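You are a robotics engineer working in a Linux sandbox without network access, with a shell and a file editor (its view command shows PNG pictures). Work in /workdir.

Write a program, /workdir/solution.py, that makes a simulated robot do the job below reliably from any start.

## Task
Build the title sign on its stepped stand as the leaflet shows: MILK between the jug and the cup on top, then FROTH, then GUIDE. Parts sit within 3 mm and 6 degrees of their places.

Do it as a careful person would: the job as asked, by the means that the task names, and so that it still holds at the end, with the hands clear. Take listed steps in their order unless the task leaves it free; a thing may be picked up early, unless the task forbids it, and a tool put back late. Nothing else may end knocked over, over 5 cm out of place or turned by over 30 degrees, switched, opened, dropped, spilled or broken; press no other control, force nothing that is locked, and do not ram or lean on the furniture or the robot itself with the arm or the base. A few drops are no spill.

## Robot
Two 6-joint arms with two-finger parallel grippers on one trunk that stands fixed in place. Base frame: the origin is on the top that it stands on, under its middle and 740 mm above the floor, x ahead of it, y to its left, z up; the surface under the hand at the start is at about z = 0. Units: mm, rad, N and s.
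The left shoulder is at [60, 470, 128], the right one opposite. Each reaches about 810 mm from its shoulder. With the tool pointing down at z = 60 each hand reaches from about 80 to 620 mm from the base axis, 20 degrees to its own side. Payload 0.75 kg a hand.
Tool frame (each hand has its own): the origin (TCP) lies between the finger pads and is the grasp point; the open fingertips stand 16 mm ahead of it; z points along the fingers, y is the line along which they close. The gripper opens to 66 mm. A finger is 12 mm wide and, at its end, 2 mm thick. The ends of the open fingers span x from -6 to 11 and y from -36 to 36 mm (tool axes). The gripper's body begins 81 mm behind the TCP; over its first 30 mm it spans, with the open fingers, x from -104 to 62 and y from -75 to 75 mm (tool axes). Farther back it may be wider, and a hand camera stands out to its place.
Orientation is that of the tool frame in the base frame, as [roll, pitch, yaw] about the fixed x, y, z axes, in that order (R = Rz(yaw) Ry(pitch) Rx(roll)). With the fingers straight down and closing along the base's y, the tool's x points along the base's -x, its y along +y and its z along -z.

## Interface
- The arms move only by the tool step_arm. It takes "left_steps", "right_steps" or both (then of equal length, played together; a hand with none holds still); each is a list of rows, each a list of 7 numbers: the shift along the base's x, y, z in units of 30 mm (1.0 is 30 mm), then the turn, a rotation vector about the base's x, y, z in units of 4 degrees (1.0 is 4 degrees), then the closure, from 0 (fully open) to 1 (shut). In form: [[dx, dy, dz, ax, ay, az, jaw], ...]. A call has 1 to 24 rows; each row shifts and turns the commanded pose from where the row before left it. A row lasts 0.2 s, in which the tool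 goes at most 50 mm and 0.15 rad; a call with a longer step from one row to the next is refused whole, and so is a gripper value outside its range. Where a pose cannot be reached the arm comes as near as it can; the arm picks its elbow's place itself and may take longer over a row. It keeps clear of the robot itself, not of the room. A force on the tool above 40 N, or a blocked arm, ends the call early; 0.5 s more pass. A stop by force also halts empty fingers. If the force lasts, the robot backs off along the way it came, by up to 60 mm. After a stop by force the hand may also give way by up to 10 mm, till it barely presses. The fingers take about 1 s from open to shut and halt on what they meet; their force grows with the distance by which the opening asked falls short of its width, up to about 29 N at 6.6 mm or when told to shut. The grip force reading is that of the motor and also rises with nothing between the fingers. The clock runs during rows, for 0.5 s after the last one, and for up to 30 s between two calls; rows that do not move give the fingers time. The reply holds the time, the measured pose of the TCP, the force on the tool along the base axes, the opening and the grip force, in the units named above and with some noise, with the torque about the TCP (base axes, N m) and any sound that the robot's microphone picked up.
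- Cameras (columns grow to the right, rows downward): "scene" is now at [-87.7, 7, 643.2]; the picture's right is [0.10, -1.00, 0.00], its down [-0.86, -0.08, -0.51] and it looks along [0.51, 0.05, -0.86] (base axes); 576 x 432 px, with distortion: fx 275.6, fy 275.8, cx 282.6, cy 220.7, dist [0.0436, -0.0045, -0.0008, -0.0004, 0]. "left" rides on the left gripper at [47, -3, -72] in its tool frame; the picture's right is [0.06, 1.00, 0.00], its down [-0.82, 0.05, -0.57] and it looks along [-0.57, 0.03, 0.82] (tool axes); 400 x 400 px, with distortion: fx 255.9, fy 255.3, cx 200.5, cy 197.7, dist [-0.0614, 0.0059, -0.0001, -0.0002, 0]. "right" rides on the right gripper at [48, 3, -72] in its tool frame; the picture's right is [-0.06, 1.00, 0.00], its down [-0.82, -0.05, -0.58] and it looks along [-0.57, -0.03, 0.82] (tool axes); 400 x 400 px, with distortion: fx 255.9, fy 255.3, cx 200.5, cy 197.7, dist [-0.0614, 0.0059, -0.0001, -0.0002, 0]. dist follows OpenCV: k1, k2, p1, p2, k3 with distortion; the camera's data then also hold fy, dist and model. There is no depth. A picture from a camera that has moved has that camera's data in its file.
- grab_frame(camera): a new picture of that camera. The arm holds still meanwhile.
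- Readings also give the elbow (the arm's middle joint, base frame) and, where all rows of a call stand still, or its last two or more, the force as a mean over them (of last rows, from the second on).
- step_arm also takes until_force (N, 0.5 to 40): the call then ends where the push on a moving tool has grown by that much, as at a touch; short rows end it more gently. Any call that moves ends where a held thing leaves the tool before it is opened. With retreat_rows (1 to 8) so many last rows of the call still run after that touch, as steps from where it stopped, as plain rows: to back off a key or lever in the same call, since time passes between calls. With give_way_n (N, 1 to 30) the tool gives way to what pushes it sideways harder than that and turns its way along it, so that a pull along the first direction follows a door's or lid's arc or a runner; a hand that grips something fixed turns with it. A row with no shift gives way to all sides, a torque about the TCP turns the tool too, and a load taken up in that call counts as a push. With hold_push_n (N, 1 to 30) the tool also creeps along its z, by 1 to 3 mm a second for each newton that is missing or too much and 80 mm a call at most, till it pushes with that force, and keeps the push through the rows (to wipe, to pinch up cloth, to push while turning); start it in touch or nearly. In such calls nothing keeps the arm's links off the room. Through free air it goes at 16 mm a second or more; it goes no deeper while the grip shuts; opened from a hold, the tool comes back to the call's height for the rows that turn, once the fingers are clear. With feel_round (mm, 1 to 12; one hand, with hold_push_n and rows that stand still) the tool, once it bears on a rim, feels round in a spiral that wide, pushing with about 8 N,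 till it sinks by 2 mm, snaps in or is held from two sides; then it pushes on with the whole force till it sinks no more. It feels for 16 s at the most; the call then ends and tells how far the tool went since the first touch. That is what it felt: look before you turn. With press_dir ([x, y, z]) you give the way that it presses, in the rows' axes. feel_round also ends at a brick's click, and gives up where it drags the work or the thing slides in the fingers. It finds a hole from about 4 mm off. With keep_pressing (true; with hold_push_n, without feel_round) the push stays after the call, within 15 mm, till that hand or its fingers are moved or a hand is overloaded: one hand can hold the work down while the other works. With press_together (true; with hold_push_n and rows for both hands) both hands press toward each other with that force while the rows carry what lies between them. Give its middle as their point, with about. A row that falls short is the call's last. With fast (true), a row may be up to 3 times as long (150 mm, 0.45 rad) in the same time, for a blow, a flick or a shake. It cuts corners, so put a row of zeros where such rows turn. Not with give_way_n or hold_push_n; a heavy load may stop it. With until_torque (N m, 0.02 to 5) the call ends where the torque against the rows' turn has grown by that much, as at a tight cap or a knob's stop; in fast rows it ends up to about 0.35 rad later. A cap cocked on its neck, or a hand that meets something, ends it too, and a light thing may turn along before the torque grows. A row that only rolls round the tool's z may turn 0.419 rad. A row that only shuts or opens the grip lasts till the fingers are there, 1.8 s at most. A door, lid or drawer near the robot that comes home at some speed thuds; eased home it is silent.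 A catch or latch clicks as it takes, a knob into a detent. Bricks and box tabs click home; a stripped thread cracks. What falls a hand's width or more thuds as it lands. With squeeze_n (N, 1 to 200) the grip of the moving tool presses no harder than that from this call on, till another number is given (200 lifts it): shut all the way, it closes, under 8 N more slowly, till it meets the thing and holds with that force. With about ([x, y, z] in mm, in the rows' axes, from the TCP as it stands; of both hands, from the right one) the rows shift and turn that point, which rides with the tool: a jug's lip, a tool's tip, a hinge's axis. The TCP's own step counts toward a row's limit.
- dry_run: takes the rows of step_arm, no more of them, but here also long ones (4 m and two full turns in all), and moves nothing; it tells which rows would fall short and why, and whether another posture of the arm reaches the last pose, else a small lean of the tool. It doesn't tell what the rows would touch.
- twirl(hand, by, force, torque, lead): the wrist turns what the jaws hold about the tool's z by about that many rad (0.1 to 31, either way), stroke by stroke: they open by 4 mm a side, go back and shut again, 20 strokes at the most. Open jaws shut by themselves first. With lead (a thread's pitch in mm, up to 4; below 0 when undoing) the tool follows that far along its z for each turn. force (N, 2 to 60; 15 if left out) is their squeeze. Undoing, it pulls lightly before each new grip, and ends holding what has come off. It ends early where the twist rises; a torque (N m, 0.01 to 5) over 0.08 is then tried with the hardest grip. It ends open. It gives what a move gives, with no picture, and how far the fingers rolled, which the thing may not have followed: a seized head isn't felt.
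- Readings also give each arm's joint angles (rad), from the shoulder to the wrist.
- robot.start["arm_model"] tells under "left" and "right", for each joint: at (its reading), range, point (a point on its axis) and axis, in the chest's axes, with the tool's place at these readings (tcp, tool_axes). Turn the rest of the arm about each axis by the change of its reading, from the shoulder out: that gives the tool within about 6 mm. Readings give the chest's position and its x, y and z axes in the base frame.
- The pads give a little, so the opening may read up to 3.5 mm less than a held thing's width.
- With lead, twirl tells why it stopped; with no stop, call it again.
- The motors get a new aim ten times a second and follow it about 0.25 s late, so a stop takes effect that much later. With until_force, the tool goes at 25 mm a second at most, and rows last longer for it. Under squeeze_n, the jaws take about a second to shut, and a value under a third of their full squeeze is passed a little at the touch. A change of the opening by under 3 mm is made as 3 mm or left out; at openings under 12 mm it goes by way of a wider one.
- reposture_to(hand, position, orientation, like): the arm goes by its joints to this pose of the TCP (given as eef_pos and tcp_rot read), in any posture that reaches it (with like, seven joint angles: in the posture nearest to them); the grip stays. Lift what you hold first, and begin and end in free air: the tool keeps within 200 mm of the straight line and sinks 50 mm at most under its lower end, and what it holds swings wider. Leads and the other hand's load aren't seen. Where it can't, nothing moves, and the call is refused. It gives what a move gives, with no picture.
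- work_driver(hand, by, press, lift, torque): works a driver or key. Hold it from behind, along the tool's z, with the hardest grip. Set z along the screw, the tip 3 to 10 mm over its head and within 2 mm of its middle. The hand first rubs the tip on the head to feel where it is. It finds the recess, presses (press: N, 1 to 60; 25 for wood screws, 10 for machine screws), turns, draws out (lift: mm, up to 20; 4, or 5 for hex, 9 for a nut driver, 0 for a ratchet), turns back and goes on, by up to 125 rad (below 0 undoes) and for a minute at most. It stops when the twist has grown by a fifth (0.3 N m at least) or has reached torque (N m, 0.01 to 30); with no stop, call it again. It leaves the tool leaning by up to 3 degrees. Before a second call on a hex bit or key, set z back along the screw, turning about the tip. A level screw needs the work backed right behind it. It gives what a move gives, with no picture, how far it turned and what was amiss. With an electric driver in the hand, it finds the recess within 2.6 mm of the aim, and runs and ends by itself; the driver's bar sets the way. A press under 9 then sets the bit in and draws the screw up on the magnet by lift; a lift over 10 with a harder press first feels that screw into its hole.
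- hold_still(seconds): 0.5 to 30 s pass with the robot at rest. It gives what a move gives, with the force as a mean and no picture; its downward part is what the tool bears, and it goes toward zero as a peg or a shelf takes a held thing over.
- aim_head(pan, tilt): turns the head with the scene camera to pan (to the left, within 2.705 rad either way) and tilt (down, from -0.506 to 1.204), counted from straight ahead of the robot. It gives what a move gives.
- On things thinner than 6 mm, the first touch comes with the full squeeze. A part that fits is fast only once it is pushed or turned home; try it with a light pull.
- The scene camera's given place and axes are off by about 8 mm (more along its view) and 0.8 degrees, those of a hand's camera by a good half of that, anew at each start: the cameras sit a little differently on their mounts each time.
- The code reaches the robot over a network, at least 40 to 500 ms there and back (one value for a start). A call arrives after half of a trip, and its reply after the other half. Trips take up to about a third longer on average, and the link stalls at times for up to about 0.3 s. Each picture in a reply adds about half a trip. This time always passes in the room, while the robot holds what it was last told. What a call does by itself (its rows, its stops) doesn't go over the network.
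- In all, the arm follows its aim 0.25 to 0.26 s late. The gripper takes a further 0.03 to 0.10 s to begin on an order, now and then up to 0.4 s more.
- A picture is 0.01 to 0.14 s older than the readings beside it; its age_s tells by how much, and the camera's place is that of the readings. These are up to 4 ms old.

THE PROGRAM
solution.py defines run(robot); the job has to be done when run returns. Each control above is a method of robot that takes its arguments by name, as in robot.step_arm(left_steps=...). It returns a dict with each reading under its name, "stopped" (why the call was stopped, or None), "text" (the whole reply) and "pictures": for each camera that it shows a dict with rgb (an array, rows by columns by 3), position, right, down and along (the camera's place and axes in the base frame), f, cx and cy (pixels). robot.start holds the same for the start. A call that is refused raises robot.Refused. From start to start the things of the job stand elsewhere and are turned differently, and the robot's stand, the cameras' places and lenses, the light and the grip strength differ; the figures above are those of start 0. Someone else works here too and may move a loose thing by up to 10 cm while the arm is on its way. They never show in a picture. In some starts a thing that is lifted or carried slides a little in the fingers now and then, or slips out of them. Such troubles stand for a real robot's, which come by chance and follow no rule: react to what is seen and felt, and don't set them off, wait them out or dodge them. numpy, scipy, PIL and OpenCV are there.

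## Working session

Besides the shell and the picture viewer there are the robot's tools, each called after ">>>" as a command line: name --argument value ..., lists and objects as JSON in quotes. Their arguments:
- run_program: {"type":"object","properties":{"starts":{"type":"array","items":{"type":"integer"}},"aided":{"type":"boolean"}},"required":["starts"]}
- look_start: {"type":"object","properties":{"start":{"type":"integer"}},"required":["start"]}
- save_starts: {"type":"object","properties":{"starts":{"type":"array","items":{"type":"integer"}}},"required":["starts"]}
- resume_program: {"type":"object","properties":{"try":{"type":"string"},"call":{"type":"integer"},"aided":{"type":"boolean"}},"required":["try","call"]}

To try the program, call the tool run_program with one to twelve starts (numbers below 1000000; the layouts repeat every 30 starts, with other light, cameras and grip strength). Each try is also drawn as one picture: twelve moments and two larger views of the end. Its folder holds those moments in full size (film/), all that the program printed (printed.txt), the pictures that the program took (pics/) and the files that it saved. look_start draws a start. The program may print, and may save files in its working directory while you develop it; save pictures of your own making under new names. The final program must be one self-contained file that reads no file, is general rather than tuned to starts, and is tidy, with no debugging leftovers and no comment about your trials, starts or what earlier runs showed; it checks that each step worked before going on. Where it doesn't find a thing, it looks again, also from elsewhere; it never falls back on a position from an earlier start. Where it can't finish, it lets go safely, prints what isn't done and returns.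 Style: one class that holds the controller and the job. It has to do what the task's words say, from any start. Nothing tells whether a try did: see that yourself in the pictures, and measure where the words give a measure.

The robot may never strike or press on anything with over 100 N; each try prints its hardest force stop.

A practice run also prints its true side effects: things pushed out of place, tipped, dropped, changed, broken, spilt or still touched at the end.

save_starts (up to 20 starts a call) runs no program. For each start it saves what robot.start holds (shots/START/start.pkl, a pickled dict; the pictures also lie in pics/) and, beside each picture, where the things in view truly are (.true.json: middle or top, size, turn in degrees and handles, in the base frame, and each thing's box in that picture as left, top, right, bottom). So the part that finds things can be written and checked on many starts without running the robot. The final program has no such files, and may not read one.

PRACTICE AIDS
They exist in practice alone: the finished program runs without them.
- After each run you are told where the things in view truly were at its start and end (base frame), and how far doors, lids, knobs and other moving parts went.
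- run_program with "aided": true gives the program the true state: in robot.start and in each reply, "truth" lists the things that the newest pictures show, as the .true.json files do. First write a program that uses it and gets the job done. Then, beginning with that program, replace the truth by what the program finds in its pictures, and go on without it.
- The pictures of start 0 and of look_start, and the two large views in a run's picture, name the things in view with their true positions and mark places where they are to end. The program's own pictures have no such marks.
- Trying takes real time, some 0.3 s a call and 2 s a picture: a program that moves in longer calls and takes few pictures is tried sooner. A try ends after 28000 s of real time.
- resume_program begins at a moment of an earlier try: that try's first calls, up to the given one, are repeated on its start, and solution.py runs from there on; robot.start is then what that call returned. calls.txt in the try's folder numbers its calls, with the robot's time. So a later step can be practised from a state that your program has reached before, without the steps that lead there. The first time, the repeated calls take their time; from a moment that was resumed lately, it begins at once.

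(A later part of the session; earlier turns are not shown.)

```bash
cd /workdir && cat src/a_geometry.py src/b_shapes.py
```

```text
"""Builds the MILK / FROTH / GUIDE sign on its stepped stand.

The head camera gives a rough map of the table. The hand cameras refine it by
fitting the edges of known shapes, and the same fits calibrate the arms. Each
part is looked at before it is taken, in the hand, and after it is put down.

Lengths are in mm. A pose is a 4 x 4 matrix. A part's x runs to the reader's
right, its y away from the reader and its z up.
"""
from collections import Counter
from functools import lru_cache
from itertools import product
from types import SimpleNamespace as Record

import cv2
import numpy as np
from numpy.linalg import inv, norm
from scipy.optimize import least_squares, linear_sum_assignment
from scipy.spatial.transform import Rotation

DEG = np.pi / 180
UP = np.array([0, 0, 1.0])


# ---------------------------------------------------------------- poses

def unit(v):
    return v / np.maximum(norm(v, axis=-1, keepdims=True), 1e-9)


def rot(vector):
    return cv2.Rodrigues(np.array(vector, float))[0]


def frame(place=(0, 0, 0), axes=None):
    pose = np.eye(4)
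    pose[:3, 3] = place
    if axes is not None:
        pose[:3, :3] = axes
    return pose


def turn(x=0, y=0, z=0):
    """A pure turn by a rotation vector in degrees."""
    return frame(axes=rot((x * DEG, y * DEG, z * DEG)))


def shift(x=0, y=0, z=0):
    return frame((x, y, z))


def level(x, y, z, yaw):
    return shift(x, y, z) @ turn(z=yaw)


def heading(pose):
    return np.arctan2(pose[1, 0], pose[0, 0]) / DEG


def apply(pose, points):
    return np.asarray(points) @ pose[:3, :3].T + pose[:3, 3]


def nudge(pose, step):
    """Shifts a pose and turns it about its own origin, in the outer axes."""
    return frame(pose[:3, 3] + step[:3], rot(step[3:]) @ pose[:3, :3])


def gap(to, start):
    """The nudge that takes start to `to`."""
    spin = Rotation.from_matrix(to[:3, :3] @ start[:3, :3].T).as_rotvec()
    return np.r_[to[:3, 3] - start[:3, 3], spin]


def apart(a, b):
    """Distance and angle (degrees) between two poses."""
    step = gap(a, b)
    return norm(step[:3]), norm(step[3:]) / DEG


def spread(pose, place, angle):
    """Covariance of a nudge, from deviations (mm, degrees) in the pose's axes."""
    axes = np.kron(np.eye(2), pose[:3, :3])
    sigma = np.r_[np.broadcast_to(place, 3), np.broadcast_to(angle, 3) * DEG]
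    return axes * sigma ** 2 @ axes.T


def lattice(*axes):
    return np.stack(np.meshgrid(*axes, indexing='ij'), -1).reshape(-1, len(axes))


def steps(reach, step):
    count = int(round(reach / step))
    return np.arange(-count, count + 1) * float(step)


# ---------------------------------------------------------------- shapes

def rect(u, v, width, height):
    return [(u + a * width / 2, v + b * height / 2)
            for a, b in ((-1, -1), (1, -1), (1, 1), (-1, 1))]


def arc(u, v, a, b, start=0, end=360, count=16):
    t = np.linspace(start, end, count, endpoint=abs(end - start) < 360) * DEG
    return list(zip(u + a * np.cos(t), v + b * np.sin(t)))


def mirrored(half, middle=()):
    return half + list(middle) + [(-x, z) for x, z in half[::-1]]


FOOT, TAB, THICK = 4, 11, 12
RAIL_HEIGHT, RACK_HEIGHT, PEG_X, SLOT_PITCH = 16, 20, 128, 41
STEP_SEATS = ((47, 106), (-5, 60), (-57, 14))
ROWS = (('jug', 'M', 'I', 'L', 'K', 'cup'), tuple('FROTH'), tuple('GUIDE'))
GLYPHS = {
    'D': [[(-15, 42), (-15, 0)] + arc(-2, 21, 17, 21, -90, 90, 11),
          [(-7, 34), (-7, 8)] + arc(-2, 21, 9, 13, -90, 90, 11)],
    'E': [[(-13, 42), (-13, 0), (14, 0), (14, 8), (-5, 8), (-5, 17), (10, 17),
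           (10, 25), (-5, 25), (-5, 34), (14, 34), (14, 42)]],
    'F': [[(-13, 42), (-13, 0), (-5, 0), (-5, 17), (10, 17), (10, 25), (-5, 25),
           (-5, 34), (14, 34), (14, 42)]],
    'G': [arc(0, 21, 16.3, 21, 47, 316, 17)
          + [(16, 8), (16, 23), (1, 23), (1, 15), (7.4, 15)]
          + arc(0, 21, 8, 13.2, 320, 47, 15)],
    'H': [mirrored([(7, 17), (7, 0), (15, 0), (15, 42), (7, 42), (7, 25)])],
    'I': [mirrored([(9, 0), (9, 8), (4, 8), (4, 34), (9, 34), (9, 42)])],
    'K': [[(-15, 0), (-7, 0), (-7, 14.2), (-3.3, 17), (7.3, 0), (16.8, 0), (2.2, 24),
           (16.4, 42), (6.4, 42), (-7, 26.3), (-7, 42), (-15, 42)]],
    'L': [[(-13, 0), (14, 0), (14, 8), (-5, 8), (-5, 42), (-13, 42)]],
    'M': [mirrored([(1.8, 8), (9, 24.5), (9, 0), (17, 0), (17, 42), (8, 42)], [(0, 24)])],
    'O': [arc(0, 21, 16.2, 21, count=24), arc(0, 21, 8, 13.2, count=20)],
    'R': [[(-15, 42), (-15, 0), (-7, 0), (-7, 16.4), (-2.3, 16.4), (6.5, 0), (15.8, 0),
           (6.5, 17.6)] + arc(1.1, 29.2, 13.2, 12.8, -50, 90, 8),
          [(-7, 34.1), (-7, 24.3)] + arc(1.1, 29.2, 4.9, 4.9, -90, 90, 8)],
    'T': [mirrored([(4, 0), (4, 34), (15, 34), (15, 42)])],
    'U': [[(-15, 42)] + arc(0, 14.7, 15, 14.7, 180, 360, 13) + [(15, 42), (7, 42)]
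          + arc(0, 14.7, 7, 6.9, 360, 180, 9) + [(-7, 42)]],
    'jug': [[(-16, 0), (7, 0), (6.6, 10), (17, 15), (17, 36), (3, 36), (2.7, 40),
             (-4.8, 40), (-17.3, 42), (-12.3, 31)],
            [(4, 32), (12.8, 32), (12.9, 17.5), (5.5, 13.7)]],
    'cup': [[(-14, 0), (2, 0), (4, 2.5), (-0.4, 3.7), (3, 9.7), (8, 9.5), (12, 10.7),
             (15.8, 13.8), (16.8, 18), (15.8, 22.2), (12.5, 25.8), (8, 27), (5, 27),
             (5, 30), (-17, 30), (-16, 12), (-11.7, 3.7), (-16, 2.5)],
            [(4.6, 23), (8, 23), (11.6, 21.4), (12.7, 18), (11.4, 15), (8, 13.5),
             (4.1, 13.7)]],
}
SYMMETRIC = tuple('HIMOTU')
PAINTED = {'white': [kind for kind in GLYPHS if len(kind) == 1], 'orange': ['jug', 'cup']}
INVENTORY = Counter(sum(ROWS, ()), stand=1, leaflet=1, rack=2, rail5=2, rail6=1)
PRISM_AXES = {'x': np.eye(3)[[1, 2, 0]], 'y': np.eye(3)[[0, 2, 1]], 'z': np.eye(3)}


def prism(loops, axis, start, end, paint):
    """An outline with holes, drawn out along an axis."""
    rings = []
    for number, loop in enumerate(loops):
        a = np.array(loop, float)
        b = np.roll(a, -1, 0)
        anticlockwise = np.sum(a[:, 0] * b[:, 1] - a[:, 1] * b[:, 0]) > 0
        rings.append(a if anticlockwise == (number == 0) else a[::-1])
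    a = np.vstack(rings)
    return Record(rings=rings, a=a, b=np.vstack([np.roll(r, -1, 0) for r in rings]),
                  axes=PRISM_AXES[axis], paint=paint,
                  low=np.r_[a.min(0), start], high=np.r_[a.max(0), end])


def inside(solid, points):
    """Which points of the prism's plane lie on its material."""
    a, b = solid.a, solid.b
    u, v = points[:, :1], points[:, 1:2]
    rise = np.where(b[:, 1] == a[:, 1], 1e-9, b[:, 1] - a[:, 1])
    crossing = a[:, 0] + (v - a[:, 1]) * (b[:, 0] - a[:, 0]) / rise
    return (((a[:, 1] > v) != (b[:, 1] > v)) & (u < crossing)).sum(1) % 2 == 1


SHARP, HOLLOW, ROUNDED = range(3)


def make_shape(prisms, spacing, boxes=None):
    """Samples the edges of a set of prisms, and boxes them for clearance tests."""
    rows = []

    def add(solid, p, q, normal_a, normal_b, kind):
        length = norm(q - p)
        count = max(1, int(round(length / spacing - 0.01)))
        for t in (np.arange(count) + 0.5) / count:
            vectors = np.array([p + t * (q - p), (q - p) / length, normal_a, normal_b])
            rows.append(np.r_[(vectors @ solid.axes).ravel(), kind, length / count])

    for solid in prisms:
        start, end = solid.low[2], solid.high[2]
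        for ring in solid.rings:
            way = unit(np.roll(ring, -1, 0) - ring)
            normal = np.c_[way[:, 1], -way[:, 0], np.zeros(len(way))]
            for i, (p, q) in enumerate(zip(ring, np.roll(ring, -1, 0))):
                for depth, facing in ((start, -1), (end, 1)):
                    add(solid, np.r_[p, depth], np.r_[q, depth], normal[i],
                        (0, 0, facing), SHARP)
                convex = way[i - 1, 0] * way[i, 1] > way[i - 1, 1] * way[i, 0]
                smooth = way[i - 1] @ way[i] > 0.85
                if convex or not smooth:
                    add(solid, np.r_[p, start], np.r_[p, end], normal[i - 1], normal[i],
                        ROUNDED if smooth else SHARP if convex else HOLLOW)
    rows = np.array(rows)
    if boxes is None:
        boxes = [(solid.low @ solid.axes, solid.high @ solid.axes) for solid in prisms]
    boxes = np.array(boxes, float)
    low, high = boxes[:, 0].min(0), boxes[:, 1].max(0)
    return Record(prisms=prisms, points=rows[:, :3], ways=rows[:, 3:6],
                  normal_a=rows[:, 6:9], normal_b=rows[:, 9:12], kind=rows[:, 12],
                  span=rows[:, 13], boxes=boxes, low=low, high=high, middle=(low + high) / 2,
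                  radius=norm(high - low) / 2)


def piece_shape(name):
    loops = [[(x, z + FOOT) for x, z in loop] for loop in GLYPHS[name]]
    half = THICK / 2
    return make_shape([prism(loops, 'y', -half, half, 'white' if len(name) == 1 else 'orange'),
                       prism([rect(0, 0, 34, THICK)], 'z', 0, FOOT, 'tan'),
                       prism([rect(0, 0, 18, 8)], 'z', -TAB, 0, 'tan')], 1.5)


def slot_x(index, count):
    return (index - (count - 1) / 2) * SLOT_PITCH


def rail_shape(count):
    holes = [rect(slot_x(i, count), 0, 19, 9) for i in range(count)]
    holes += [arc(x, 0, 4.7, 4.7) for x in (-PEG_X, PEG_X)]
    return make_shape([prism([rect(0, 0, 280, 27.8)] + holes, 'z', 0.3, RAIL_HEIGHT, 'tan')], 2.5)


RACK_SEATS = [((i - 1.5) * 46, y) for y in (28, -28) for i in range(4)]


def rack_shape():
    holes = [rect(x, y, 20.6, 10.2) for x, y in RACK_SEATS]
    return make_shape([prism([rect(0, 0, 188, 92)] + holes, 'z', 2, RACK_HEIGHT, 'grey')], 3)


def stand_shape():
    side = [(-78, 2), (78, 2), (78, 106), (26, 106), (26, 60), (-26, 60), (-26, 14), (-78, 14)]
    prisms = [prism([side], 'x', -142, 142, 'brown')]
    boxes = [((-142, front, 0), (142, 78, top)) for front, top in ((26, 106), (-26, 60), (-78, 14))]
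    for (y, z), x in product(STEP_SEATS, (-PEG_X, PEG_X)):
        prisms.append(prism([arc(x, y, 4, 4)], 'z', z, z + 11.5, 'tan'))
        boxes.append(((x - 4, y - 4, z), (x + 4, y + 4, z + 12)))
    return make_shape(prisms, 3, boxes)


def leaflet_shape():
    """The leaflet leaning back on its riser; the origin lies under its lower edge."""
    sheet = [(0, 106), (3, 106), (154, 365), (151, 366)]
    boxes = [((-221, -8, 0), (221, 210, 102))]
    backs = (0, 4, 8, 13, 18, 24, 32, 42, 55, 70, 90, 115, 151)
    boxes += [((-212, a, 100), (212, 190, 106 + 1.73 * b)) for a, b in zip(backs, backs[1:])]
    return make_shape([prism([sheet], 'x', -210, 210, 'paper'),
                       prism([rect(0, 101, 440, 212)], 'z', 0, 100, 'green')], 5, boxes)


SHAPES = {name: piece_shape(name) for name in GLYPHS}
SHAPES.update(rail5=rail_shape(5), rail6=rail_shape(6), rack=rack_shape(), stand=stand_shape(),
              leaflet=leaflet_shape())


def make_thing(kind, pose, parent=None):
    """A thing on the map. It is carried along when its parent is moved."""
    return Record(kind=kind, shape=SHAPES[kind], pose=pose, parent=parent, state=None)


def obstacle(pose, *boxes):
    """Something to keep clear of, given as boxes."""
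    boxes = np.array(boxes, float)
    return Record(kind='obstacle', pose=pose,
                  shape=Record(boxes=boxes, low=boxes[:, 0].min(0), high=boxes[:, 1].max(0)))


def ancestry(thing):
    while thing is not None:
        yield thing
        thing = thing.parent


def among(thing, things):
    return any(thing is other for other in things)


def middle(thing):
    return apply(thing.pose, thing.shape.middle)
```

```bash
cd /workdir && cat src/c_vision.py src/d_find.py
```

```text
# ---------------------------------------------------------------- cameras

def make_view(picture):
    axes = np.array([picture['right'], picture['down'], picture['along']]).T
    rgb = np.ascontiguousarray(picture['rgb'])
    return Record(pose=frame(picture['position'], Rotation.from_matrix(axes).as_matrix()),
                  parent=None, rgb=rgb, image=rgb.astype(np.float32),
                  focal=np.array([picture['f'], picture['fy']]),
                  centre=np.array([picture['cx'], picture['cy']]),
                  lens=np.array(picture['dist'], float), size=np.array(rgb.shape[1::-1]),
                  mask=np.zeros(rgb.shape[:2], np.uint8), edge_maps=None)


def project(view, points, pose=None):
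    """Pixels and depths of points."""
    local = apply(inv(view.pose if pose is None else pose), points)
    depth = np.maximum(local[..., 2], 1.0)
    x, y = local[..., 0] / depth, local[..., 1] / depth
    k1, k2, p1, p2 = view.lens[:4]
    r2 = np.minimum(x * x + y * y, 2.5)
    gain = 1 + r2 * (k1 + k2 * r2)
    u = x * gain + 2 * p1 * x * y + p2 * (r2 + 2 * np.minimum(x * x, 2.5))
    v = y * gain + 2 * p2 * x * y + p1 * (r2 + 2 * np.minimum(y * y, 2.5))
    return np.stack([u, v], -1) * view.focal + view.centre, local[..., 2]


def pixel_rates(view, points, normals):
    """How fast the points' images move along the normals as the points move."""
    local = apply(inv(view.pose), points)
    x, y = local[:, 0] / local[:, 2], local[:, 1] / local[:, 2]
    r2 = x * x + y * y
    k1, k2 = view.lens[:2]
    gain, scaled = 1 + r2 * (k1 + k2 * r2), normals * view.focal
    radial = (scaled[:, 0] * x + scaled[:, 1] * y) * 2 * (k1 + 2 * k2 * r2)
    a, b = scaled[:, 0] * gain + radial * x, scaled[:, 1] * gain + radial * y
    return np.c_[a, b, -a * x - b * y] / local[:, 2:] @ view.pose[:3, :3].T


def on_plane(view, pixels, height):
    """Where the rays through pixels meet a level plane."""
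    matrix = np.diag(np.r_[view.focal, 1])
    matrix[:2, 2] = view.centre
    flat = cv2.undistortPoints(np.array(pixels, float).reshape(-1, 1, 2), matrix, view.lens)
    rays = np.c_[flat[:, 0], np.ones(len(flat))] @ view.pose[:3, :3].T
    eye = view.pose[:3, 3]
    return eye + rays * ((height - eye[2]) / np.minimum(rays[:, 2:], -1e-3))


def in_sight(view, pixels, depths, margin=4):
    ok = (depths > 15) & ((pixels > margin) & (pixels < view.size - 1 - margin)).all(-1)
    return ok & (pick(view.mask, pixels) == 0)


def pick(image, pixels):
    """The image's values at the nearest pixels."""
    u = np.clip(pixels[..., 0] + 0.5, 0, image.shape[1] - 1).astype(int)
    v = np.clip(pixels[..., 1] + 0.5, 0, image.shape[0] - 1).astype(int)
    return image[v, u]


def hidden(eye, points, things):
    """Which points lie behind any of the things."""
    out = np.zeros(len(points), bool)
    way = unit(points - eye)
    ends = points - 0.8 * way
    for thing in things:
        offset = middle(thing) - eye
        near = np.flatnonzero(offset @ offset - (way @ offset) ** 2 < thing.shape.radius ** 2)
        if not len(near):
            continue
        back = inv(thing.pose)
        own_eye, own_ends = apply(back, eye), apply(back, ends[near])
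        for solid in thing.shape.prisms:
            start = solid.axes @ own_eye
            ray = own_ends @ solid.axes.T - start
            ray[np.abs(ray) < 1e-9] = 1e-9
            ta, tb = (solid.low + 0.02 - start) / ray, (solid.high - 0.02 - start) / ray
            enter = np.maximum(np.minimum(ta, tb).max(1), 0)
            leave = np.minimum(np.maximum(ta, tb).min(1), 1)
            i = np.flatnonzero((enter < leave) & ~out[near])
            if not len(i):
                continue
            p = start[:2] + enter[i, None] * ray[i, :2]
            r = (leave - enter)[i, None] * ray[i, :2]
            side = solid.b - solid.a
            dx, dy = solid.a[:, 0] - p[:, :1], solid.a[:, 1] - p[:, 1:]
            cross = r[:, :1] * side[:, 1] - r[:, 1:] * side[:, 0]
            cross[np.abs(cross) < 1e-12] = 1e-12
            t = (dx * side[:, 1] - dy * side[:, 0]) / cross
            s = (dx * r[:, 1:] - dy * r[:, :1]) / cross
            out[near[i]] = ((t > 0) & (t < 1) & (s >= 0) & (s <= 1)).any(1) | inside(solid, p + r / 2)
    return out


def image_normals(view, points, ways):
    """Pixels of edge points, the edges' normals there and pixels per mm of edge."""
    pixels = project(view, points)[0]
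    along = (project(view, points + 0.5 * ways)[0] - pixels) * 2
    return pixels, unit(along[:, ::-1] * (-1, 1)), norm(along, axis=1)


def visible_edges(view, things, blockers, spacing=3.0):
    """Points on the things' edges that the view should show, a few pixels apart."""
    eye, parts = view.pose[:3, 3], []
    for number, thing in enumerate(things):
        shape = thing.shape
        sight = unit(apply(inv(thing.pose), eye) - shape.points)
        a, b = (shape.normal_a * sight).sum(1), (shape.normal_b * sight).sum(1)
        faces = np.where(shape.kind == SHARP, np.maximum(a, b), np.minimum(a, b)) > 0.02
        points = apply(thing.pose, shape.points)
        i = np.flatnonzero(np.where(shape.kind == ROUNDED, a * b < 0, faces)
                           & in_sight(view, *project(view, points)))
        pixels, normals, scale = image_normals(view, points[i], shape.ways[i] @ thing.pose[:3, :3].T)
        count = np.floor(np.cumsum(np.minimum(scale * shape.span[i] / spacing, 1)))
        keep = np.diff(count, prepend=0) > 0
        parts.append(np.c_[np.full(len(i), number), shape.points[i], points[i], pixels, normals,
                           (a * b < 0)[i]][keep])
    rows = np.vstack(parts)
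    rows = rows[~hidden(eye, rows[:, 4:7], blockers)]
    return Record(owner=rows[:, 0].astype(int), local=rows[:, 1:4], points=rows[:, 4:7],
                  pixels=rows[:, 7:9], normals=rows[:, 9:11], outline=rows[:, 11] > 0)


def find_edges(view, pixels, normals, reach, keep=3):
    """Offsets and strengths of the strongest colour steps along each normal."""
    offsets = steps(reach + 1.5, 0.5)
    sideways = normals[:, ::-1] * (1, -1)
    spots = (pixels[:, None, None] + offsets[:, None, None] * normals[:, None, None]
             + steps(1, 1)[:, None] * sideways[:, None, None])
    spots = spots.reshape(len(pixels), -1, 2).astype(np.float32)
    strip = cv2.remap(view.image, spots[..., 0], spots[..., 1], cv2.INTER_CUBIC,
                      borderMode=cv2.BORDER_REPLICATE).reshape(len(pixels), len(offsets), -1, 3).mean(2)
    slope = norm(strip[:, 4:] + strip[:, 3:-1] - strip[:, 1:-3] - strip[:, :-4], axis=2) / 3
    a, b, c = slope[:, :-2], slope[:, 1:-1], slope[:, 2:]
    peaks = np.where((b >= a) & (b > c), b, 0)
    places = offsets[3:-3] + np.clip(0.25 * (a - c) / np.minimum(a - 2 * b + c, -1e-6), -0.5, 0.5)
    best = np.argsort(-peaks, 1)[:, :keep]
    return np.take_along_axis(places, best, 1), np.take_along_axis(peaks, best, 1)


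def edge_weights(misses, strengths, scale):
    """For each edge point, the weight and the miss of its best matching step."""
    quality = np.clip((strengths - 4) / 16, 0, 1) * np.sqrt(strengths / np.maximum(strengths[:, :1], 1))
    weights = quality / (1 + (misses / scale) ** 2) ** 2
    best = weights.argmax(1)[:, None]
    return np.take_along_axis(weights, best, 1)[:, 0], np.take_along_axis(misses, best, 1)[:, 0]


def agreement(view, things, blockers):
    """For each thing, how well its edges show (0 to 1) and how many points tell."""
    edges = visible_edges(view, things, blockers)
    counts = np.bincount(edges.owner, minlength=len(things))
    if not counts.any():
        return np.zeros(len(things)), counts
    weights = edge_weights(*find_edges(view, edges.pixels, edges.normals, 2.5), 1.2)[0]
    return np.bincount(edges.owner, weights, len(things)) / np.maximum(counts, 1), counts


def fit(view, things, blockers, movers, covariance, reaches, start=None):
    """Nudges the movers (things, or the view) till the things' edges match the picture.

    Returns the nudges and their covariance; the prior is zero with `covariance`.
    """
    everyone = [view] + list(blockers) + [t for t in things if not among(t, blockers)]
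    rest = {id(t): t.pose for t in everyone + list(movers)}
    column = {id(m): 6 * i for i, m in enumerate(movers)}

    def arrange(nudges):
        motions = {id(m): nudge(rest[id(m)], nudges[column[id(m)]:][:6]) @ inv(rest[id(m)])
                   for m in movers}
        for thing in everyone:
            thing.pose = rest[id(thing)]
            for link in ancestry(thing):
                if id(link) in motions:
                    thing.pose = motions[id(link)] @ thing.pose

    prior = normal = inv(covariance)
    nudges = np.zeros(len(prior)) if start is None else start.copy()
    arrange(nudges)
    for reach in reaches:
        edges = visible_edges(view, things, blockers)
        if len(edges.owner) < 5:
            break
        offsets, strengths = find_edges(view, edges.pixels, edges.normals, reach)
        rates = pixel_rates(view, edges.points, edges.normals)
        slopes = np.zeros((len(rates), len(prior)))
        for number, thing in enumerate(things):
            own = edges.owner == number
            for link, sign in [(view, -1)] + [(link, 1) for link in ancestry(thing)]:
                if id(link) in column:
                    lever = np.cross(edges.points[own] - link.pose[:3, 3], rates[own])
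                    slopes[own, column[id(link)]:column[id(link)] + 6] += sign * np.c_[rates[own], lever]
        change = np.zeros(len(prior))
        for round_ in range(6):
            scale = max(0.5, reach * 0.6 ** (round_ + 1))
            weights, misses = edge_weights(offsets - (slopes @ change)[:, None], strengths, scale)
            weighted = slopes.T * (weights / (2 * scale) ** 2)
            normal = prior + weighted @ slopes
            change += np.linalg.solve(normal, weighted @ misses - prior @ (nudges + change))
        nudges += change
        arrange(nudges)
    return nudges, inv(normal)


def edge_maps(view):
    """How much each pixel looks like an edge, for eight directions of its normal."""
    if view.edge_maps is None:
        soft = cv2.GaussianBlur(np.sqrt(view.image + 8), (0, 0), 1.0)
        gx, gy = cv2.Sobel(soft, -1, 1, 0), cv2.Sobel(soft, -1, 0, 1)
        xx, xy, yy = (gx * gx).sum(2), (gx * gy).sum(2), (gy * gy).sum(2)
        maps = []
        for angle in np.arange(8) * np.pi / 8:
            c, s = np.cos(angle), np.sin(angle)
            across = np.sqrt(np.maximum(c * c * xx + 2 * c * s * xy + s * s * yy, 0))
            along = np.sqrt(np.maximum(s * s * xx - 2 * c * s * xy + c * c * yy, 0))
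            strength = np.tanh(np.maximum(across - 1.5 * along - 0.5, 0) / 4).astype(np.float32)
            strength[view.mask > 0] = 0.15
            strength = cv2.GaussianBlur(strength, (0, 0), 1.5)
            strength[[0, -1]] = strength[:, [0, -1]] = 0.15
            maps.append(strength)
        view.edge_maps = np.stack(maps, -1)
    return view.edge_maps


def edge_support(view, pixels, normals):
    """Mean edge likeness of sets of pixels (sets by points by 2) with the given normals."""
    direction = np.round(np.arctan2(normals[:, 1], normals[:, 0]) / np.pi * 8).astype(int) % 8
    u, v = np.moveaxis(np.clip(pixels + 0.5, 0, view.size - 1).astype(int), -1, 0)
    return edge_maps(view)[v, u, direction].mean(-1)


def camera_guesses(view, things, span, count=4):
    """Likely camera poses, when the picture may be up to `span` pixels off the map."""
    edges = visible_edges(view, things, things, 8)
    if len(edges.owner) < 10:
        return []
    distance = np.median(project(view, edges.points)[1])
    slides, found = lattice(steps(span, 2), steps(span, 2)), []
    for roll, zoom in product(steps(span / 6, 1.5), steps(span / 450, 0.04)):
        pose = view.pose @ shift(z=zoom * distance) @ turn(z=roll)
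        pixels = project(view, edges.points, pose)[0]
        support = edge_support(view, pixels + slides[:, None], edges.normals @ rot((0, 0, roll * DEG))[:2, :2])
        du, dv = slides[support.argmax()] / view.focal / 1.1
        found.append((support.max(), pose @ frame(axes=rot((dv, -du, 0)))))
    return [pose for _, pose in sorted(found, key=lambda item: -item[0])[:count]]


def pose_guesses(view, things, blockers, poses, slides, count=4):
    """The likeliest of the poses of things[0], each with its best slide; the rest ride on it."""
    rest, found = [thing.pose for thing in things], []
    for pose in poses:
        for thing, own in zip(things, rest):
            thing.pose = pose @ inv(rest[0]) @ own
        edges = visible_edges(view, things, things + list(blockers))
        i = np.arange(len(edges.owner))[::len(edges.owner) // 150 + 1]
        if len(i) >= 10:
            pixels = project(view, edges.points[i] + slides[:, None])[0]
            support = edge_support(view, pixels, edges.normals[i])
            found.append((support.max(), frame(slides[support.argmax()]) @ pose))
    for thing, own in zip(things, rest):
        thing.pose = own
    return [pose for _, pose in sorted(found, key=lambda item: -item[0])[:count]]


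# Outline of one finger in the tool frame, with its inner tip at y = 0.
FINGER_LINES = (((-2.8, 0.25, 13), (-24, 6.14, -45), 16), ((0.75, -0.05, 16), (5.75, -0.02, 16), 5),
                ((8.88, 3.7, 12), (14.3, 15.35, -15), 12))
FINGER_TIP = np.array([(-1.75, 0, 16), (8.25, 0, 16), (8.3, 2.2, 16), (14.3, 15.4, -15),
                       (20, 21, -30), (28, 8, -48), (28, 26, -48), (30, 8, -58), (-27, 6.8, -52),
                       (-29, 7.5, -60), (-27, 26, -55), (-10, 20, -20)])
FINGER_ROOT = np.vstack([FINGER_TIP[5:11], lattice((-22, 25), (8, 60), (-72,))])


def camera_mount(view, nominal, opening):
    """The camera's true pose in the tool frame, from the outline of the open fingers."""
    points, ways = [], []
    for side, (number, (start, end, count)) in product((1, -1), enumerate(FINGER_LINES)):
        line = (np.linspace(start, end, count) + (0, opening / 2, 0)) * (1, side, 1)
        points.append(line)
        ways.append(np.tile(unit(line[1] - line[0]) * (side if number else -side), (count, 1)))
    points, ways = np.vstack(points), np.vstack(ways)
    view.pose = nominal
    normals = image_normals(view, points, ways)[1]
    shade = cv2.GaussianBlur(np.log(view.image.mean(2) + 15), (0, 0), 1.5)
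    slope = np.dstack([cv2.Sobel(shade, -1, 1, 0), cv2.Sobel(shade, -1, 0, 1)])
    slides = lattice(steps(14, 1), steps(10, 1), steps(20, 1.5))
    darkening = (pick(slope, project(view, points - slides[:, None])[0]) * normals).sum(-1)
    change = np.r_[slides[darkening.clip(-1, 1).mean(1).argmin()], 0, 0, 0]
    for reach in (4, 2, 2):
        view.pose = nudge(nominal, change)
        pixels, normals, _ = image_normals(view, points, ways)
        offsets, strengths = find_edges(view, pixels, normals, reach, 1)
        ok = (strengths[:, 0] > 10) & in_sight(view, pixels, 100)
        found = (pixels + offsets * normals)[ok]

        def misses(step):
            seen = project(view, points[ok], nudge(nominal, step))[0]
            return np.r_[((seen - found) * normals[ok]).sum(1) / 0.3, step / (5, 5, 8, .01, .01, .01)]

        change = least_squares(misses, change, loss='soft_l1', x_scale='jac').x
    return nudge(nominal, change)


def mask_hull(view, points, pose=None):
    """Masks the part of the picture that the points' hull covers."""
    between = [points + (point - points) * share for point in points for share in (0.25, 0.5, 1)]
    pixels = project(view, np.vstack(between), pose)[0].clip(-3000, 3000)
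    hull = cv2.convexHull(pixels.round().astype(np.int32))
    cv2.fillConvexPoly(view.mask, hull, 1)
    cv2.polylines(view.mask, [hull], True, 1, 6)


def mask_fingers(view, mount, opening):
    for side, part in product((1, -1), (FINGER_TIP, FINGER_ROOT)):
        mask_hull(view, (part + (0, opening / 2, 0)) * (1, side, 1), mount)


# ---------------------------------------------------------------- finding things

GRID_X, GRID_Y = np.arange(-160, 760, 4.0), np.arange(-800, 800, 4.0)
HEAD_AIMS = ((0, 1.05), (-0.6, 1.0), (0.6, 1.0))
# Paint, height and apparent size of the large things as the head sees them.
FOOTPRINTS = {'stand': ('brown', 60, 284, 210), 'rack': ('pale', 25, 188, 115),
              'rail5': ('tan', 14, 280, 30), 'rail6': ('tan', 14, 280, 30)}
# A loose piece stands on its tab or lies on either face.
RESTS = (shift(z=TAB), shift(z=THICK / 2) @ turn(x=-90), shift(z=THICK / 2) @ turn(x=90))
PIECE_CENTRE = np.array([0, 0, FOOT + 19.0])
LOOSE = spread(np.eye(4), (3, 3, 0.4), (0.5, 0.5, 5))
IN_RACK = (0.8, 0.7, 0.25), (0.4, 0.4, 2.5)
IN_SLOT = (0.4, 0.4, 0.25), (0.4, 0.4, 1.5)
ON_PEGS = (0.5, 0.5, 0.25), (0.3, 0.1, 0.2)


def paint_masks(view):
    """Sorts the pixels by colour, judged against the green of the table."""
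    logs = np.log(cv2.GaussianBlur(view.image, (0, 0), 0.7) + 4)
    red, blue, light = logs[..., 0] - logs[..., 1], logs[..., 2] - logs[..., 1], logs[..., 1]
    lit, table = (light > 4) & (view.mask == 0), np.array([-0.14, -0.14, 5.0])
    for _ in range(5):
        near = lit & (np.hypot(red - table[0], blue - table[1]) < 0.08)
        if near.sum() > 500:
            table = np.array([np.median(part[near]) for part in (red, blue, light)])
    red, blue, light = red - table[0], blue - table[1], light - table[2]
    masks = {'green': (red < 0.09) & (red > -0.17) & (np.abs(blue) < 0.1) & (light > -0.8),
             'blue': (red < -0.05) & (red > -0.45) & (blue > 0.25) & (light > -0.8),
             'pale': (red > 0.075) & (red < 0.25) & (np.abs(blue) < 0.14) & (light > -0.75),
             'tan': (red > 0.25) & (red < 0.52) & (blue < -0.13) & (light > -0.6),
             'brown': (red > 0.25) & (red < 0.6) & (light < -0.55),
             'orange': (red > 0.56) & (blue < -0.36) & (light > -1.3)}
    halo = cv2.dilate(masks['orange'].astype(np.uint8), np.ones((7, 7))) > 0
    masks['white'] = masks['pale'] & (light > -0.4) & ~halo
    return {paint: mask & (view.mask == 0) for paint, mask in masks.items()}


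def silhouettes(view, things, margin=1):
    """The pixels that the things' prisms cover, taken as boxes."""
    mask = np.zeros(view.mask.shape, np.uint8)
    for thing in things:
        for solid in thing.shape.prisms:
            if solid.paint == 'green':
                continue
            corners = lattice(*zip(solid.low, solid.high))
            if thing.kind == 'stand' and solid.paint == 'brown':
                corners = np.array([(u, v, w) for u, v in solid.a for w in (solid.low[2], solid.high[2])])
            pixels, depths = project(view, apply(thing.pose, corners @ solid.axes))
            if (depths > 15).sum() > 2:
                hull = cv2.convexHull(pixels[depths > 15].clip(-3000, 3000).round().astype(np.int32))
                cv2.fillConvexPoly(mask, hull, 1)
    return cv2.dilate(mask, np.ones((2 * margin + 1,) * 2, np.uint8)) > 0


def footprint_matches(view, mask, height, length, width, count):
    """Level poses at which a rectangle of this size is best filled by the mask."""
    pixels, depths = project(view, lattice(GRID_X, GRID_Y, [height]))
    plan = (pick(mask, pixels) & in_sight(view, pixels, depths)).reshape(len(GRID_X), -1).astype(np.float32)
    offsets, yaws, fills = steps(np.hypot(length, width) / 2 + 16, 4), np.arange(-180, 0, 3), []
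    for yaw in yaws:
        local = np.abs(apply(turn(z=-yaw), lattice(offsets, offsets, [0]))[:, :2])
        beyond = (local - (length / 2, width / 2)).max(1).reshape(len(offsets), -1)
        body, rim = beyond <= 0, (beyond > 4) & (beyond < 16)
        fills.append(cv2.filter2D(plan, -1, body / body.sum() - 0.6 * rim / rim.sum(),
                                  borderType=cv2.BORDER_CONSTANT))
    best, way, found = np.max(fills, 0), np.argmax(fills, 0), []
    while len(found) < count and best.max() > 0.3:
        i, j = np.unravel_index(best.argmax(), best.shape)
        found.append(level(GRID_X[i], GRID_Y[j], 0, yaws[way[i, j]]))
        local = np.abs(apply(inv(found[-1]), lattice(GRID_X, GRID_Y, [0]))[:, :2])
        best[(local < (length * 0.7, width * 0.8)).all(1).reshape(best.shape)] = 0
    return found


def landing(start, end, things):
    """The place 25 mm short of where the line from start to end first meets a thing."""
    line = np.linspace(start, end, 150)[1:]
    return line[np.r_[hidden(start, line, things)[:-1], True].argmax()] - 25 * unit(end - start)


def sightings(view, things):
    """Each patch of a piece's colour that the things don't explain, the likeliest first."""
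    masks, found, light = paint_masks(view), [], view.image.mean(2)
    for rack in [silhouettes(view, [thing], 2) for thing in things if thing.kind == 'rack']:
        if rack.any():
            masks['white'] &= ~rack | (light > 1.2 * np.percentile(light[rack], 60))
    plain = masks['green'] | silhouettes(view, [thing for thing in things if thing.kind in FOOTPRINTS])
    explained = silhouettes(view, [thing for thing in things if thing.kind not in FOOTPRINTS], 2)
    for paint in PAINTED:
        joined = cv2.morphologyEx((masks[paint] & ~explained).astype(np.uint8), cv2.MORPH_CLOSE, np.ones((3, 3)))
        count, labels, stats, middles = cv2.connectedComponentsWithStats(joined)
        for i in np.flatnonzero(stats[1:, 4] > 3) + 1:
            place = landing(view.pose[:3, 3], on_plane(view, middles[i], 0)[0], things)
            scale = norm(place - view.pose[:3, 3]) / view.focal[0]
            area, extent = stats[i, 4] * scale ** 2, stats[i, 2:4].max() * scale
            if area < (60 if paint == 'orange' else 120) or extent > 95 or not within_reach(place):
                continue
            patch = (labels == i).astype(np.uint8)
            ring = cv2.dilate(patch, np.ones((11, 11))) > cv2.dilate(patch, np.ones((5, 5)))
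            merit = plain[ring].mean() + min(area / 500, 1) + (paint == 'orange')
            found.append(Record(paint=paint, place=place, pixel=middles[i], merit=merit))
    return sorted(found, key=lambda sighting: -sighting.merit)


def within_reach(place):
    nearest = min(norm((place - shoulder(side))[:2]) for side in SIDES.values())
    return place[0] > -120 and abs(place[1]) < 680 and 115 < nearest < 720 and norm(place[:2]) > 65


def clutter_heights(view, known):
    """For each cell of the table, how tall something unknown standing there could be."""
    masks = paint_masks(view)
    bare = (masks['green'] | masks['blue'] | known).astype(np.uint8)
    bare = cv2.morphologyEx(bare, cv2.MORPH_CLOSE, np.ones((6, 6)))
    cells = lattice(GRID_X, GRID_Y, [0])
    heights, covered = np.zeros(len(cells)), np.arange(len(cells))
    for height in range(0, 300, 10):
        pixels, depths = project(view, cells[covered] + (0, 0, height))
        covered = covered[(pick(bare, pixels) == 0) & in_sight(view, pixels, depths)]
        heights[covered] += 10
    return cv2.dilate(heights.reshape(len(GRID_X), -1), np.ones((5, 5)))


def cell_values(grid, points):
    return pick(grid, (points[:, 1::-1] - (GRID_Y[0], GRID_X[0])) / 4)


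def best_fit(view, thing, blockers, guesses, doubt, reaches=(4, 2, 2)):
    """Fits one thing from each guess; returns the best evidence, score and pose."""
    best = -np.inf, 0.0, thing.pose
    for guess in guesses:
        thing.pose = guess
        fit(view, [thing], blockers + [thing], [thing], doubt, reaches)
        (score,), (count,) = agreement(view, [thing], blockers + [thing])
        if (score - 0.4) * count > best[0] and count > 5:
            best = (score - 0.4) * count, score * count / (count + 5), thing.pose
    return best


def level_slides(reach, step):
    return lattice(steps(reach, step), steps(reach, step), [0])


@lru_cache(maxsize=None)
def all_rests(kind):
    """The usual rests of a piece, and those on the sides and the top of its outline."""
    points, rests = SHAPES[kind].points, list(RESTS)
    hull = cv2.approxPolyDP(cv2.convexHull(points[:, ::2].astype(np.float32)), 0.1, True)[:, 0]
    for ends in zip(hull, np.roll(hull, -1, 0)):
        way = unit(ends[1] - ends[0])
        first, last = (np.array(ends) - points[:, ::2].mean(0)) @ way
        if first < 2 and last > -2 and last - first > 6 and max(ends[0][1], ends[1][1]) > 1 - TAB:
            tilt = turn(y=np.arctan2(way[1], way[0]) / DEG)
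            rests.append(shift(z=-apply(tilt, points)[:, 2].min()) @ tilt)
    return rests


def resting_guesses(view, thing, blockers, pixel):
    """Likely poses of a piece that rests on the table and shows at this pixel."""
    guesses = []
    for rest in all_rests(thing.kind):
        centre = apply(rest, PIECE_CENTRE)
        place = on_plane(view, pixel, centre[2])[0]
        poses = [frame(place) @ turn(z=yaw) @ frame(-centre) @ rest for yaw in range(0, 360, 10)]
        thing.pose = poses[0]
        guesses += pose_guesses(view, [thing], blockers, poses, level_slides(22, 2), 3)
    return guesses


def tumbled_guesses(view, thing, others, place):
    """Likely poses of a piece that lies anyhow, near this place."""
    pieces = silhouettes(view, [other for other in others if other.kind in GLYPHS])
    spare = Record(**{**vars(view), 'mask': view.mask | pieces, 'edge_maps': None})
    sight, found = unit(place - view.pose[:3, 3]), []
    across = unit(np.cross(view.pose[:3, 1], sight))
    axes = frame(place, np.c_[across, np.cross(sight, across), sight])
    slides = level_slides(18, 1.8) @ axes[:3, :3].T
    pixel_slides = project(view, place + slides)[0] - project(view, place)[0]
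    for tilt in range(8, 180, 15):
        for yaw in np.arange(0, 360, 15 / np.sin(tilt * DEG)):
            thing.pose = axes @ turn(x=tilt) @ turn(z=yaw) @ frame(-PIECE_CENTRE)
            edges, options = visible_edges(view, [thing], [thing], 4), []
            for roll in range(0, 360, 10) if len(edges.owner) > 10 else ():
                spin = axes @ turn(z=roll) @ inv(axes)
                support = edge_support(spare, project(view, apply(spin, edges.points))[0] + pixel_slides[:, None],
                                       edges.normals @ rot((0, 0, -roll * DEG))[:2, :2])
                options.append(((support.max() - 0.12) * len(edges.owner) ** 0.5,
                                frame(slides[support.argmax()]) @ spin @ thing.pose))
            found += sorted(options, key=lambda item: -item[0])[:2]
    return [pose for _, pose in sorted(found, key=lambda item: -item[0])[:40]]


def free_doubt(view, pose):
    """What one picture leaves open about a piece that may lie anyhow."""
    sight = unit(pose[:3, 3] - view.pose[:3, 3])
    return spread(pose, 3, 8) + np.pad(np.outer(sight, sight) * 15 ** 2, (0, 3))


def cross_fit(views, thing, blockers, free):
    """Fits a piece that was found in the first view to all views; returns evidence and scores."""
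    blockers, doubt = blockers + [thing], free_doubt(views[0], thing.pose) if free else LOOSE
    if free:
        slides = np.outer(steps(40, 1.5), unit(middle(thing) - views[0].pose[:3, 3]))
        thing.pose = (pose_guesses(views[-1], [thing], [], [thing.pose], slides) or [thing.pose])[0]
    for view in views[::-1] * 2:
        doubt = inv(inv(4 * fit(view, [thing], blockers, [thing], doubt, (4, 2, 2))[1]) + inv(doubt))
    scores, counts = np.array([agreement(view, [thing], blockers) for view in views])[..., 0].T
    return (scores - 0.35) @ counts, scores * counts / (counts + 5)
```

```bash
cd /workdir && cat src/e_arm.py src/f_plan.py
```

```text
# ---------------------------------------------------------------- arm geometry

SIDES = {'left': 1, 'right': -1}
UPPER_ARM, FOREARM, HAND = np.array([60.0, 0, 300]), 300.0, 200.0
TOOL_AXES = np.array([[0, 0, 1], [0, 1, 0], [-1, 0, 0.0]])
JOINT_LOW = np.array([-1.2, -1.4, 0.1, -2.2, 0.2, -2.98])
JOINT_HIGH = np.array([2.4, 1.18, 3.0, 2.2, 2.14, 2.98])
FULL_OPENING, FINGERTIP = 66.0, np.array([3.0, 0, 16])
DOWN = turn(y=180)
MOST_TRIM = 0.05


def shoulder(side):
    return np.array([60.0, 470.0 * side, 128.1])


def chain(side, joints):
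    """The tool's pose, and each joint's axis and a point on it."""
    place, axes, ways, points = shoulder(side), np.eye(3), [], []
    links = (((0, 0, -side), 0, (0, 0, 0)), ((0, 1, 0), 0, UPPER_ARM),
             ((0, 1, 0), -np.pi / 2, (0, 0, 0)), ((-side, 0, 0), 0, (FOREARM, 0, 0)),
             ((0, 1, 0), 0, (0, 0, 0)), ((-side, 0, 0), 0, (HAND, 0, 0)))
    for angle, (way, offset, link) in zip(joints, links):
        ways.append(axes @ way)
        points.append(place)
        axes = axes @ rot(np.multiply(way, angle + offset))
        place = place + axes @ link
    return frame(place, axes @ TOOL_AXES), np.array(ways), np.array(points)


def joints_for(side, pose):
    """Elbow-up joint angles for a tool pose; None if it is too far off."""
    wrist = pose[:3, 3] - HAND * pose[:3, 2] - shoulder(side)
    upper, reach = norm(UPPER_ARM), norm(wrist)
    if not 60 < reach < upper + FOREARM - 0.5:
        return None
    swing = np.arctan2(wrist[1], wrist[0])
    slope = np.arctan2(np.hypot(*wrist[:2]), wrist[2])
    upper_slope = slope - np.arccos((upper ** 2 + reach ** 2 - FOREARM ** 2) / (2 * upper * reach))
    fore_slope = slope + np.arccos((FOREARM ** 2 + reach ** 2 - upper ** 2) / (2 * FOREARM * reach))
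    lift = upper_slope - np.arctan2(UPPER_ARM[0], UPPER_ARM[2])
    own = (rot((0, 0, swing)) @ rot((0, fore_slope - np.pi / 2, 0))).T @ pose[:3, :3] @ TOOL_AXES.T
    return np.array([-side * swing, lift, fore_slope - lift, -side * np.arctan2(own[1, 0], -own[2, 0]),
                     np.arccos(np.clip(own[0, 0], -1, 1)), -side * np.arctan2(own[0, 1], own[0, 2])])


# An arm's errors: joint offsets, then nudges of the tool and of the arm's base.
ARM_DOUBT = np.r_[np.array([1.5, 1, 1, 3, 2, 2]) * DEG, [1.5] * 3, [0.4 * DEG] * 3,
                  [3.5] * 3, [0.4 * DEG] * 3]


def mountings(side, errors):
    """The true base and tool, each relative to the one that the readings assume."""
    root = frame(shoulder(side))
    return nudge(root, errors[12:]) @ inv(root), nudge(np.eye(4), errors[6:12])


def error_rates(side, joints, at):
    """How a pose at the place `at`, carried by the tool, changes with the arm's errors."""
    tool, ways, points = chain(side, joints)
    columns = [np.c_[np.cross(ways, at - points), ways]]
    for axes, origin in ((tool[:3, :3].T, tool[:3, 3]), (np.eye(3), shoulder(side))):
        columns += [np.c_[axes, np.zeros((3, 3))], np.c_[np.cross(axes, at - origin), axes]]
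    return np.vstack(columns).T


def joint_lag(side, joints):
    """How far each joint's command must lead it against the arm's weight, and against friction."""
    tool, ways, pivots = chain(side, joints)
    load = (np.cross(UP, apply(tool, (0, 0, -110)) - pivots) * ways).sum(1) / 1e5
    return (load * (0, -4, -2.9, -9.3, -4.8, 0),
            np.abs(load) * (0, 2.5, 2.2, 0, 0, 0) + np.array([1.5, 2, 0.1, 2.5, 3.3, 2.4]) / 1e3)


def box_points(low, high, spacing):
    axes = [np.linspace(a, b, max(2, int(np.ceil((b - a) / spacing)) + 1)) for a, b in zip(low, high)]
    points = lattice(*axes)
    return points[((points == low) | (points == high)).any(1)]


def finger_points():
    rows = []
    for back in (0, 5, 10, 16, 23, 31, 38, 46, 55, 64):
        low, high = -2 - 0.365 * back, np.interp(back, (0, 31, 46, 64), (8.3, 14.3, 20, 28))
        outer = np.interp(back, (0, 31, 46, 64), (2.5, 15.4, 21, 26))
        rows.append(lattice(np.linspace(low, high, 2 + int(back / 15)), (0.093 * back, outer), (16 - back,)))
    return np.vstack(rows + [box_points((-28, 8, -81), (28, 30, -58), 16)])


FINGER_POINTS = finger_points()
HAND_POINTS = np.vstack([box_points(*box) for box in (
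    ((-21, -79, -114), (21, 79, -77), 15), ((-29, -45, -114), (29, 45, -77), 20),
    ((35, -21, -104), (66, 21, -65), 14), ((-108, -27, -144), (-30, 27, -86), 18),
    ((-43, -43, -235), (43, 43, -111), 28))])


def hand_points(opening):
    finger = FINGER_POINTS + (0, opening / 2, 0)
    return np.vstack([finger, finger * (1, -1, 1), HAND_POINTS])


def robot_parts():
    """The camera's pole and the arms' bases."""
    parts = [obstacle(np.eye(4), ((-48, -48, 0), (48, 48, 25)), ((-50, -25, 0), (25, 25, 130)),
                      ((-95, -25, 130), (0, 25, 330)), ((-170, -40, 330), (-40, 40, 700)))]
    for side in SIDES.values():
        parts.append(obstacle(shift(*shoulder(side)[:2]), *[
            ((-x, -y, 0), (x, y, 170)) for x, y in ((78, 25), (68, 48), (48, 68), (25, 78))]))
    return parts


def back_wall(leaflet):
    """The wall behind the leaflet's riser, and the other leaflets that stand along it."""
    return obstacle(shift(x=leaflet.pose[0, 3]), ((190, -1500, 0), (900, 1500, 1500)),
                    ((-35, 590, 0), (190, 1500, 400)), ((-35, -1500, 0), (190, -590, 400)))


def arm_outlines(side, joints):
    """Sets of points whose hulls cover an arm's base, its links and its hand."""
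    tool, _, pivots = chain(side, joints)
    cube = lattice(*[(-50, 50)] * 3)
    return [lattice((-190, 110), (-110, 110), (0, 30)) + pivots[0] * (1, 1, 0),
            apply(tool, lattice((-110, 70), (-80, 80), (-200, 20)))] + [
        np.vstack([a + cube, b + cube]) for a, b in zip([pivots[0] * (1, 1, 0), *pivots[1:4]], pivots[1:5])]


def clearance(points, things):
    """The least distance from the points to the things' boxes; negative inside one."""
    least = 100.0
    for thing in things:
        local = apply(inv(thing.pose), points)
        local = local[((local > thing.shape.low - least) & (local < thing.shape.high + least)).all(1)]
        if len(local):
            low, high = thing.shape.boxes[:, 0, None], thing.shape.boxes[:, 1, None]
            beyond = np.maximum(low - local, local - high)
            distance = norm(np.maximum(beyond, 0), axis=2) + np.minimum(beyond.max(2), 0)
            least = min(least, distance.min())
            if least < -2:
                break
    return least


# ---------------------------------------------------------------- grips

OPEN_TO_TAKE, OPEN_TO_LEAVE = 16, 8
UNUSUAL, REGRIP_COST = 12, 12


def is_rail(thing):
    return thing.kind.startswith('rail')


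def face_grip(x, z, facing, lean):
    """The tool in a part's frame: fingertips at (x, z), camera and lean toward `facing` x."""
    return shift(x, 0, z) @ turn(z=90 + 90 * facing) @ turn(y=180 - lean) @ frame(-FINGERTIP)


def make_grip(pose, cost, width, facing=0, roll=0, play=OPEN_TO_TAKE, rough=False):
    """With a roll the hand comes in aslant, and the part tips to meet the pads as they shut."""
    entry = shift(z=24) @ turn(x=roll) @ shift(z=-24) @ pose
    return Record(pose=pose, entry=entry, width=width, facing=facing, play=min(play, FULL_OPENING - width),
                  rough=rough, cost=cost + roll ** 2 / 14 + (OPEN_TO_TAKE - play) * 1.5)


def face_grips(kind):
    """Grips on a piece's two faces, with the pads well on the material."""
    glyph = SHAPES[kind].prisms[0]
    pad = lattice(steps(4, 2) + FINGERTIP[0], [0], FINGERTIP[2] - np.array([0.5, 2, 4, 6, 9]))
    grips = []
    for facing, lean in product((1, -1), (-45, -20, -10, 0, 10, 20, 30, 38, 50, 62)):
        options = []
        for x, depth in product(steps(12, 2), (7, 10, 13, 16, 19, 22)):
            pose = face_grip(x, glyph.high[1] - depth, facing, lean)
            bare = [1 - inside(glyph, apply(pose, pad)[:, [0, 2]] + (0, slide)).mean() for slide in (0, 5, 10)]
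            cost = np.dot(bare, (8, 2, 1)) + abs(x - 4 * facing) / 10 + abs(depth - 19) / 6
            options.append((cost + (lean / 25) ** 2 - min(lean, 0) / 5 + UNUSUAL * (lean > 45), x, depth, pose))
        chosen = []
        for cost, x, depth, pose in sorted(options, key=lambda item: item[0]):
            if len(chosen) < 4 and all(np.hypot(x - a, depth - b) > 7 for a, b in chosen):
                grips += [make_grip(pose, cost, THICK, facing, roll)
                          for roll in ((0,) if chosen else (0, 7, -7, 14, -14))]
                chosen.append((x, depth))
        cost, _, _, pose = min((option for option in options if option[2] == 7), key=lambda item: item[0])
        grips += [make_grip(pose, cost, THICK, facing, roll, OPEN_TO_LEAVE) for roll in (0, 7, -7)]
    return grips


def edge_grips(kind):
    """Grips across a piece's width or height, from all round, where two edges stand opposite."""
    points, grips = SHAPES[kind].points, []
    for axes in (np.eye(4), turn(y=90)):
        across, _, along = apply(inv(axes), points).T
        chosen = []
        for spot in np.r_[FOOT / 2, np.arange(along.max() - 4, along.min() + 3, -1)]:
            near, wide = (across[np.abs(along - spot) < reach] for reach in (2, 5))
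            if np.ptp(wide) > np.ptp(near) + 0.6 or any(abs(spot - other) < 14 for other in chosen):
                continue
            chosen.append(spot)
            width = np.ptp(near)
            for lean, way in product(range(-180, 180, 15), (90, -90)):
                place = near.min() + width / 2, -2.5 * np.sin(lean * DEG) ** 3, spot - 2.5 * np.cos(lean * DEG)
                pose = axes @ frame(place) @ turn(x=-lean) @ turn(z=way) @ DOWN @ frame(-FINGERTIP)
                x, y, back = (apply(inv(pose), points) - FINGERTIP).T * [[1], [1], [-1]]
                if np.abs(y[(back > -2) & (np.abs(x) < 7 + 0.37 * back)]).max() < width / 2 + 1:
                    cost = UNUSUAL + 2 * (len(chosen) > 1) + abs(width - 34) / 4
                    grips += [make_grip(pose, cost, width, play=play) for play in (OPEN_TO_TAKE, OPEN_TO_LEAVE)]
    return grips


def rough_grips(part):
    """Grips that only enclose a piece as it now rests; it turns to suit the pads as they shut."""
    centre, grips = shift(z=part.shape.high[2] / 2), []
    for yaw, roll, lean in product(range(0, 360, 10), steps(30, 7.5), steps(50, 10)):
        axes = frame(axes=part.pose[:3, :3].T) @ turn(z=yaw) @ turn(x=roll) @ turn(y=lean) @ DOWN
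        askew = (np.arccos(np.abs(axes[:3, 1]).clip(0, 1)) / DEG / (22, 36, 22)).min()
        for depth in (4, -5) if askew < 1 else ():
            pose = centre @ axes @ shift(z=depth) @ frame(-FINGERTIP)
            x, y, z = (apply(inv(pose), part.shape.points) - FINGERTIP).T
            between = y[(z < 2) & (np.abs(x) < 7 - 0.37 * z)]
            if z.min() < -8 and len(between) and np.ptp(between) < FULL_OPENING - OPEN_TO_LEAVE:
                grips.append(make_grip(pose @ shift(y=(between.min() + between.max()) / 2),
                                       2 * UNUSUAL + 10 * askew ** 2 - depth / 3, np.ptp(between),
                                       play=OPEN_TO_LEAVE, rough=True))
    return grips


@lru_cache(maxsize=None)
def grips_for(kind):
    if kind in GLYPHS:
        return face_grips(kind) + edge_grips(kind)
    return [make_grip(face_grip(facing * offset, 5, facing, lean), (offset / 30) ** 2 + (lean / 22) ** 2, 28, facing)
            for facing, offset, lean in product((1, -1), (-60, -20, 0, 20, 40, 60, 90), (0, 10, 20, 30, 40))]


def stands_up(grip):
    """Whether the grip is on the foot's ends and suits both a lying and a standing piece."""
    return grip.cost < UNUSUAL + 1 and not grip.facing and abs(grip.pose[2, 2] + 0.7) < 0.1


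def rests_of(part):
    return (np.eye(4),) if is_rail(part) else RESTS


def approach(grip, pose):
    """The side from which the hand comes to a part at this pose, and to which it leaves."""
    _, closing, fingers = (pose @ grip.pose)[:3, :3].T
    return unit(UP - closing * closing[2]) if grip.facing else -fingers


# A seat is a row and a slot in it; the slot None stands for the row's rail.
SEATS = [(row, None) for row in (2, 1, 0)] + [
    (row, slot) for row, kinds in enumerate(ROWS)
    for slot in sorted(range(len(kinds)), key=lambda i: abs(slot_x(i, len(kinds))))]


def kind_for(seat):
    row, slot = seat
    return 'rail%d' % len(ROWS[row]) if slot is None else ROWS[row][slot]


def tipped(facing, angle):
    """A piece tipped about the front corner of its tab on the `facing` side."""
    corner = shift(9 * facing, -4, -TAB)
    return corner @ turn(x=angle, y=facing * angle) @ inv(corner)


def circle(radius):
    return [(radius * np.cos(angle), radius * np.sin(angle)) for angle in np.arange(9) * np.pi / 4]
```

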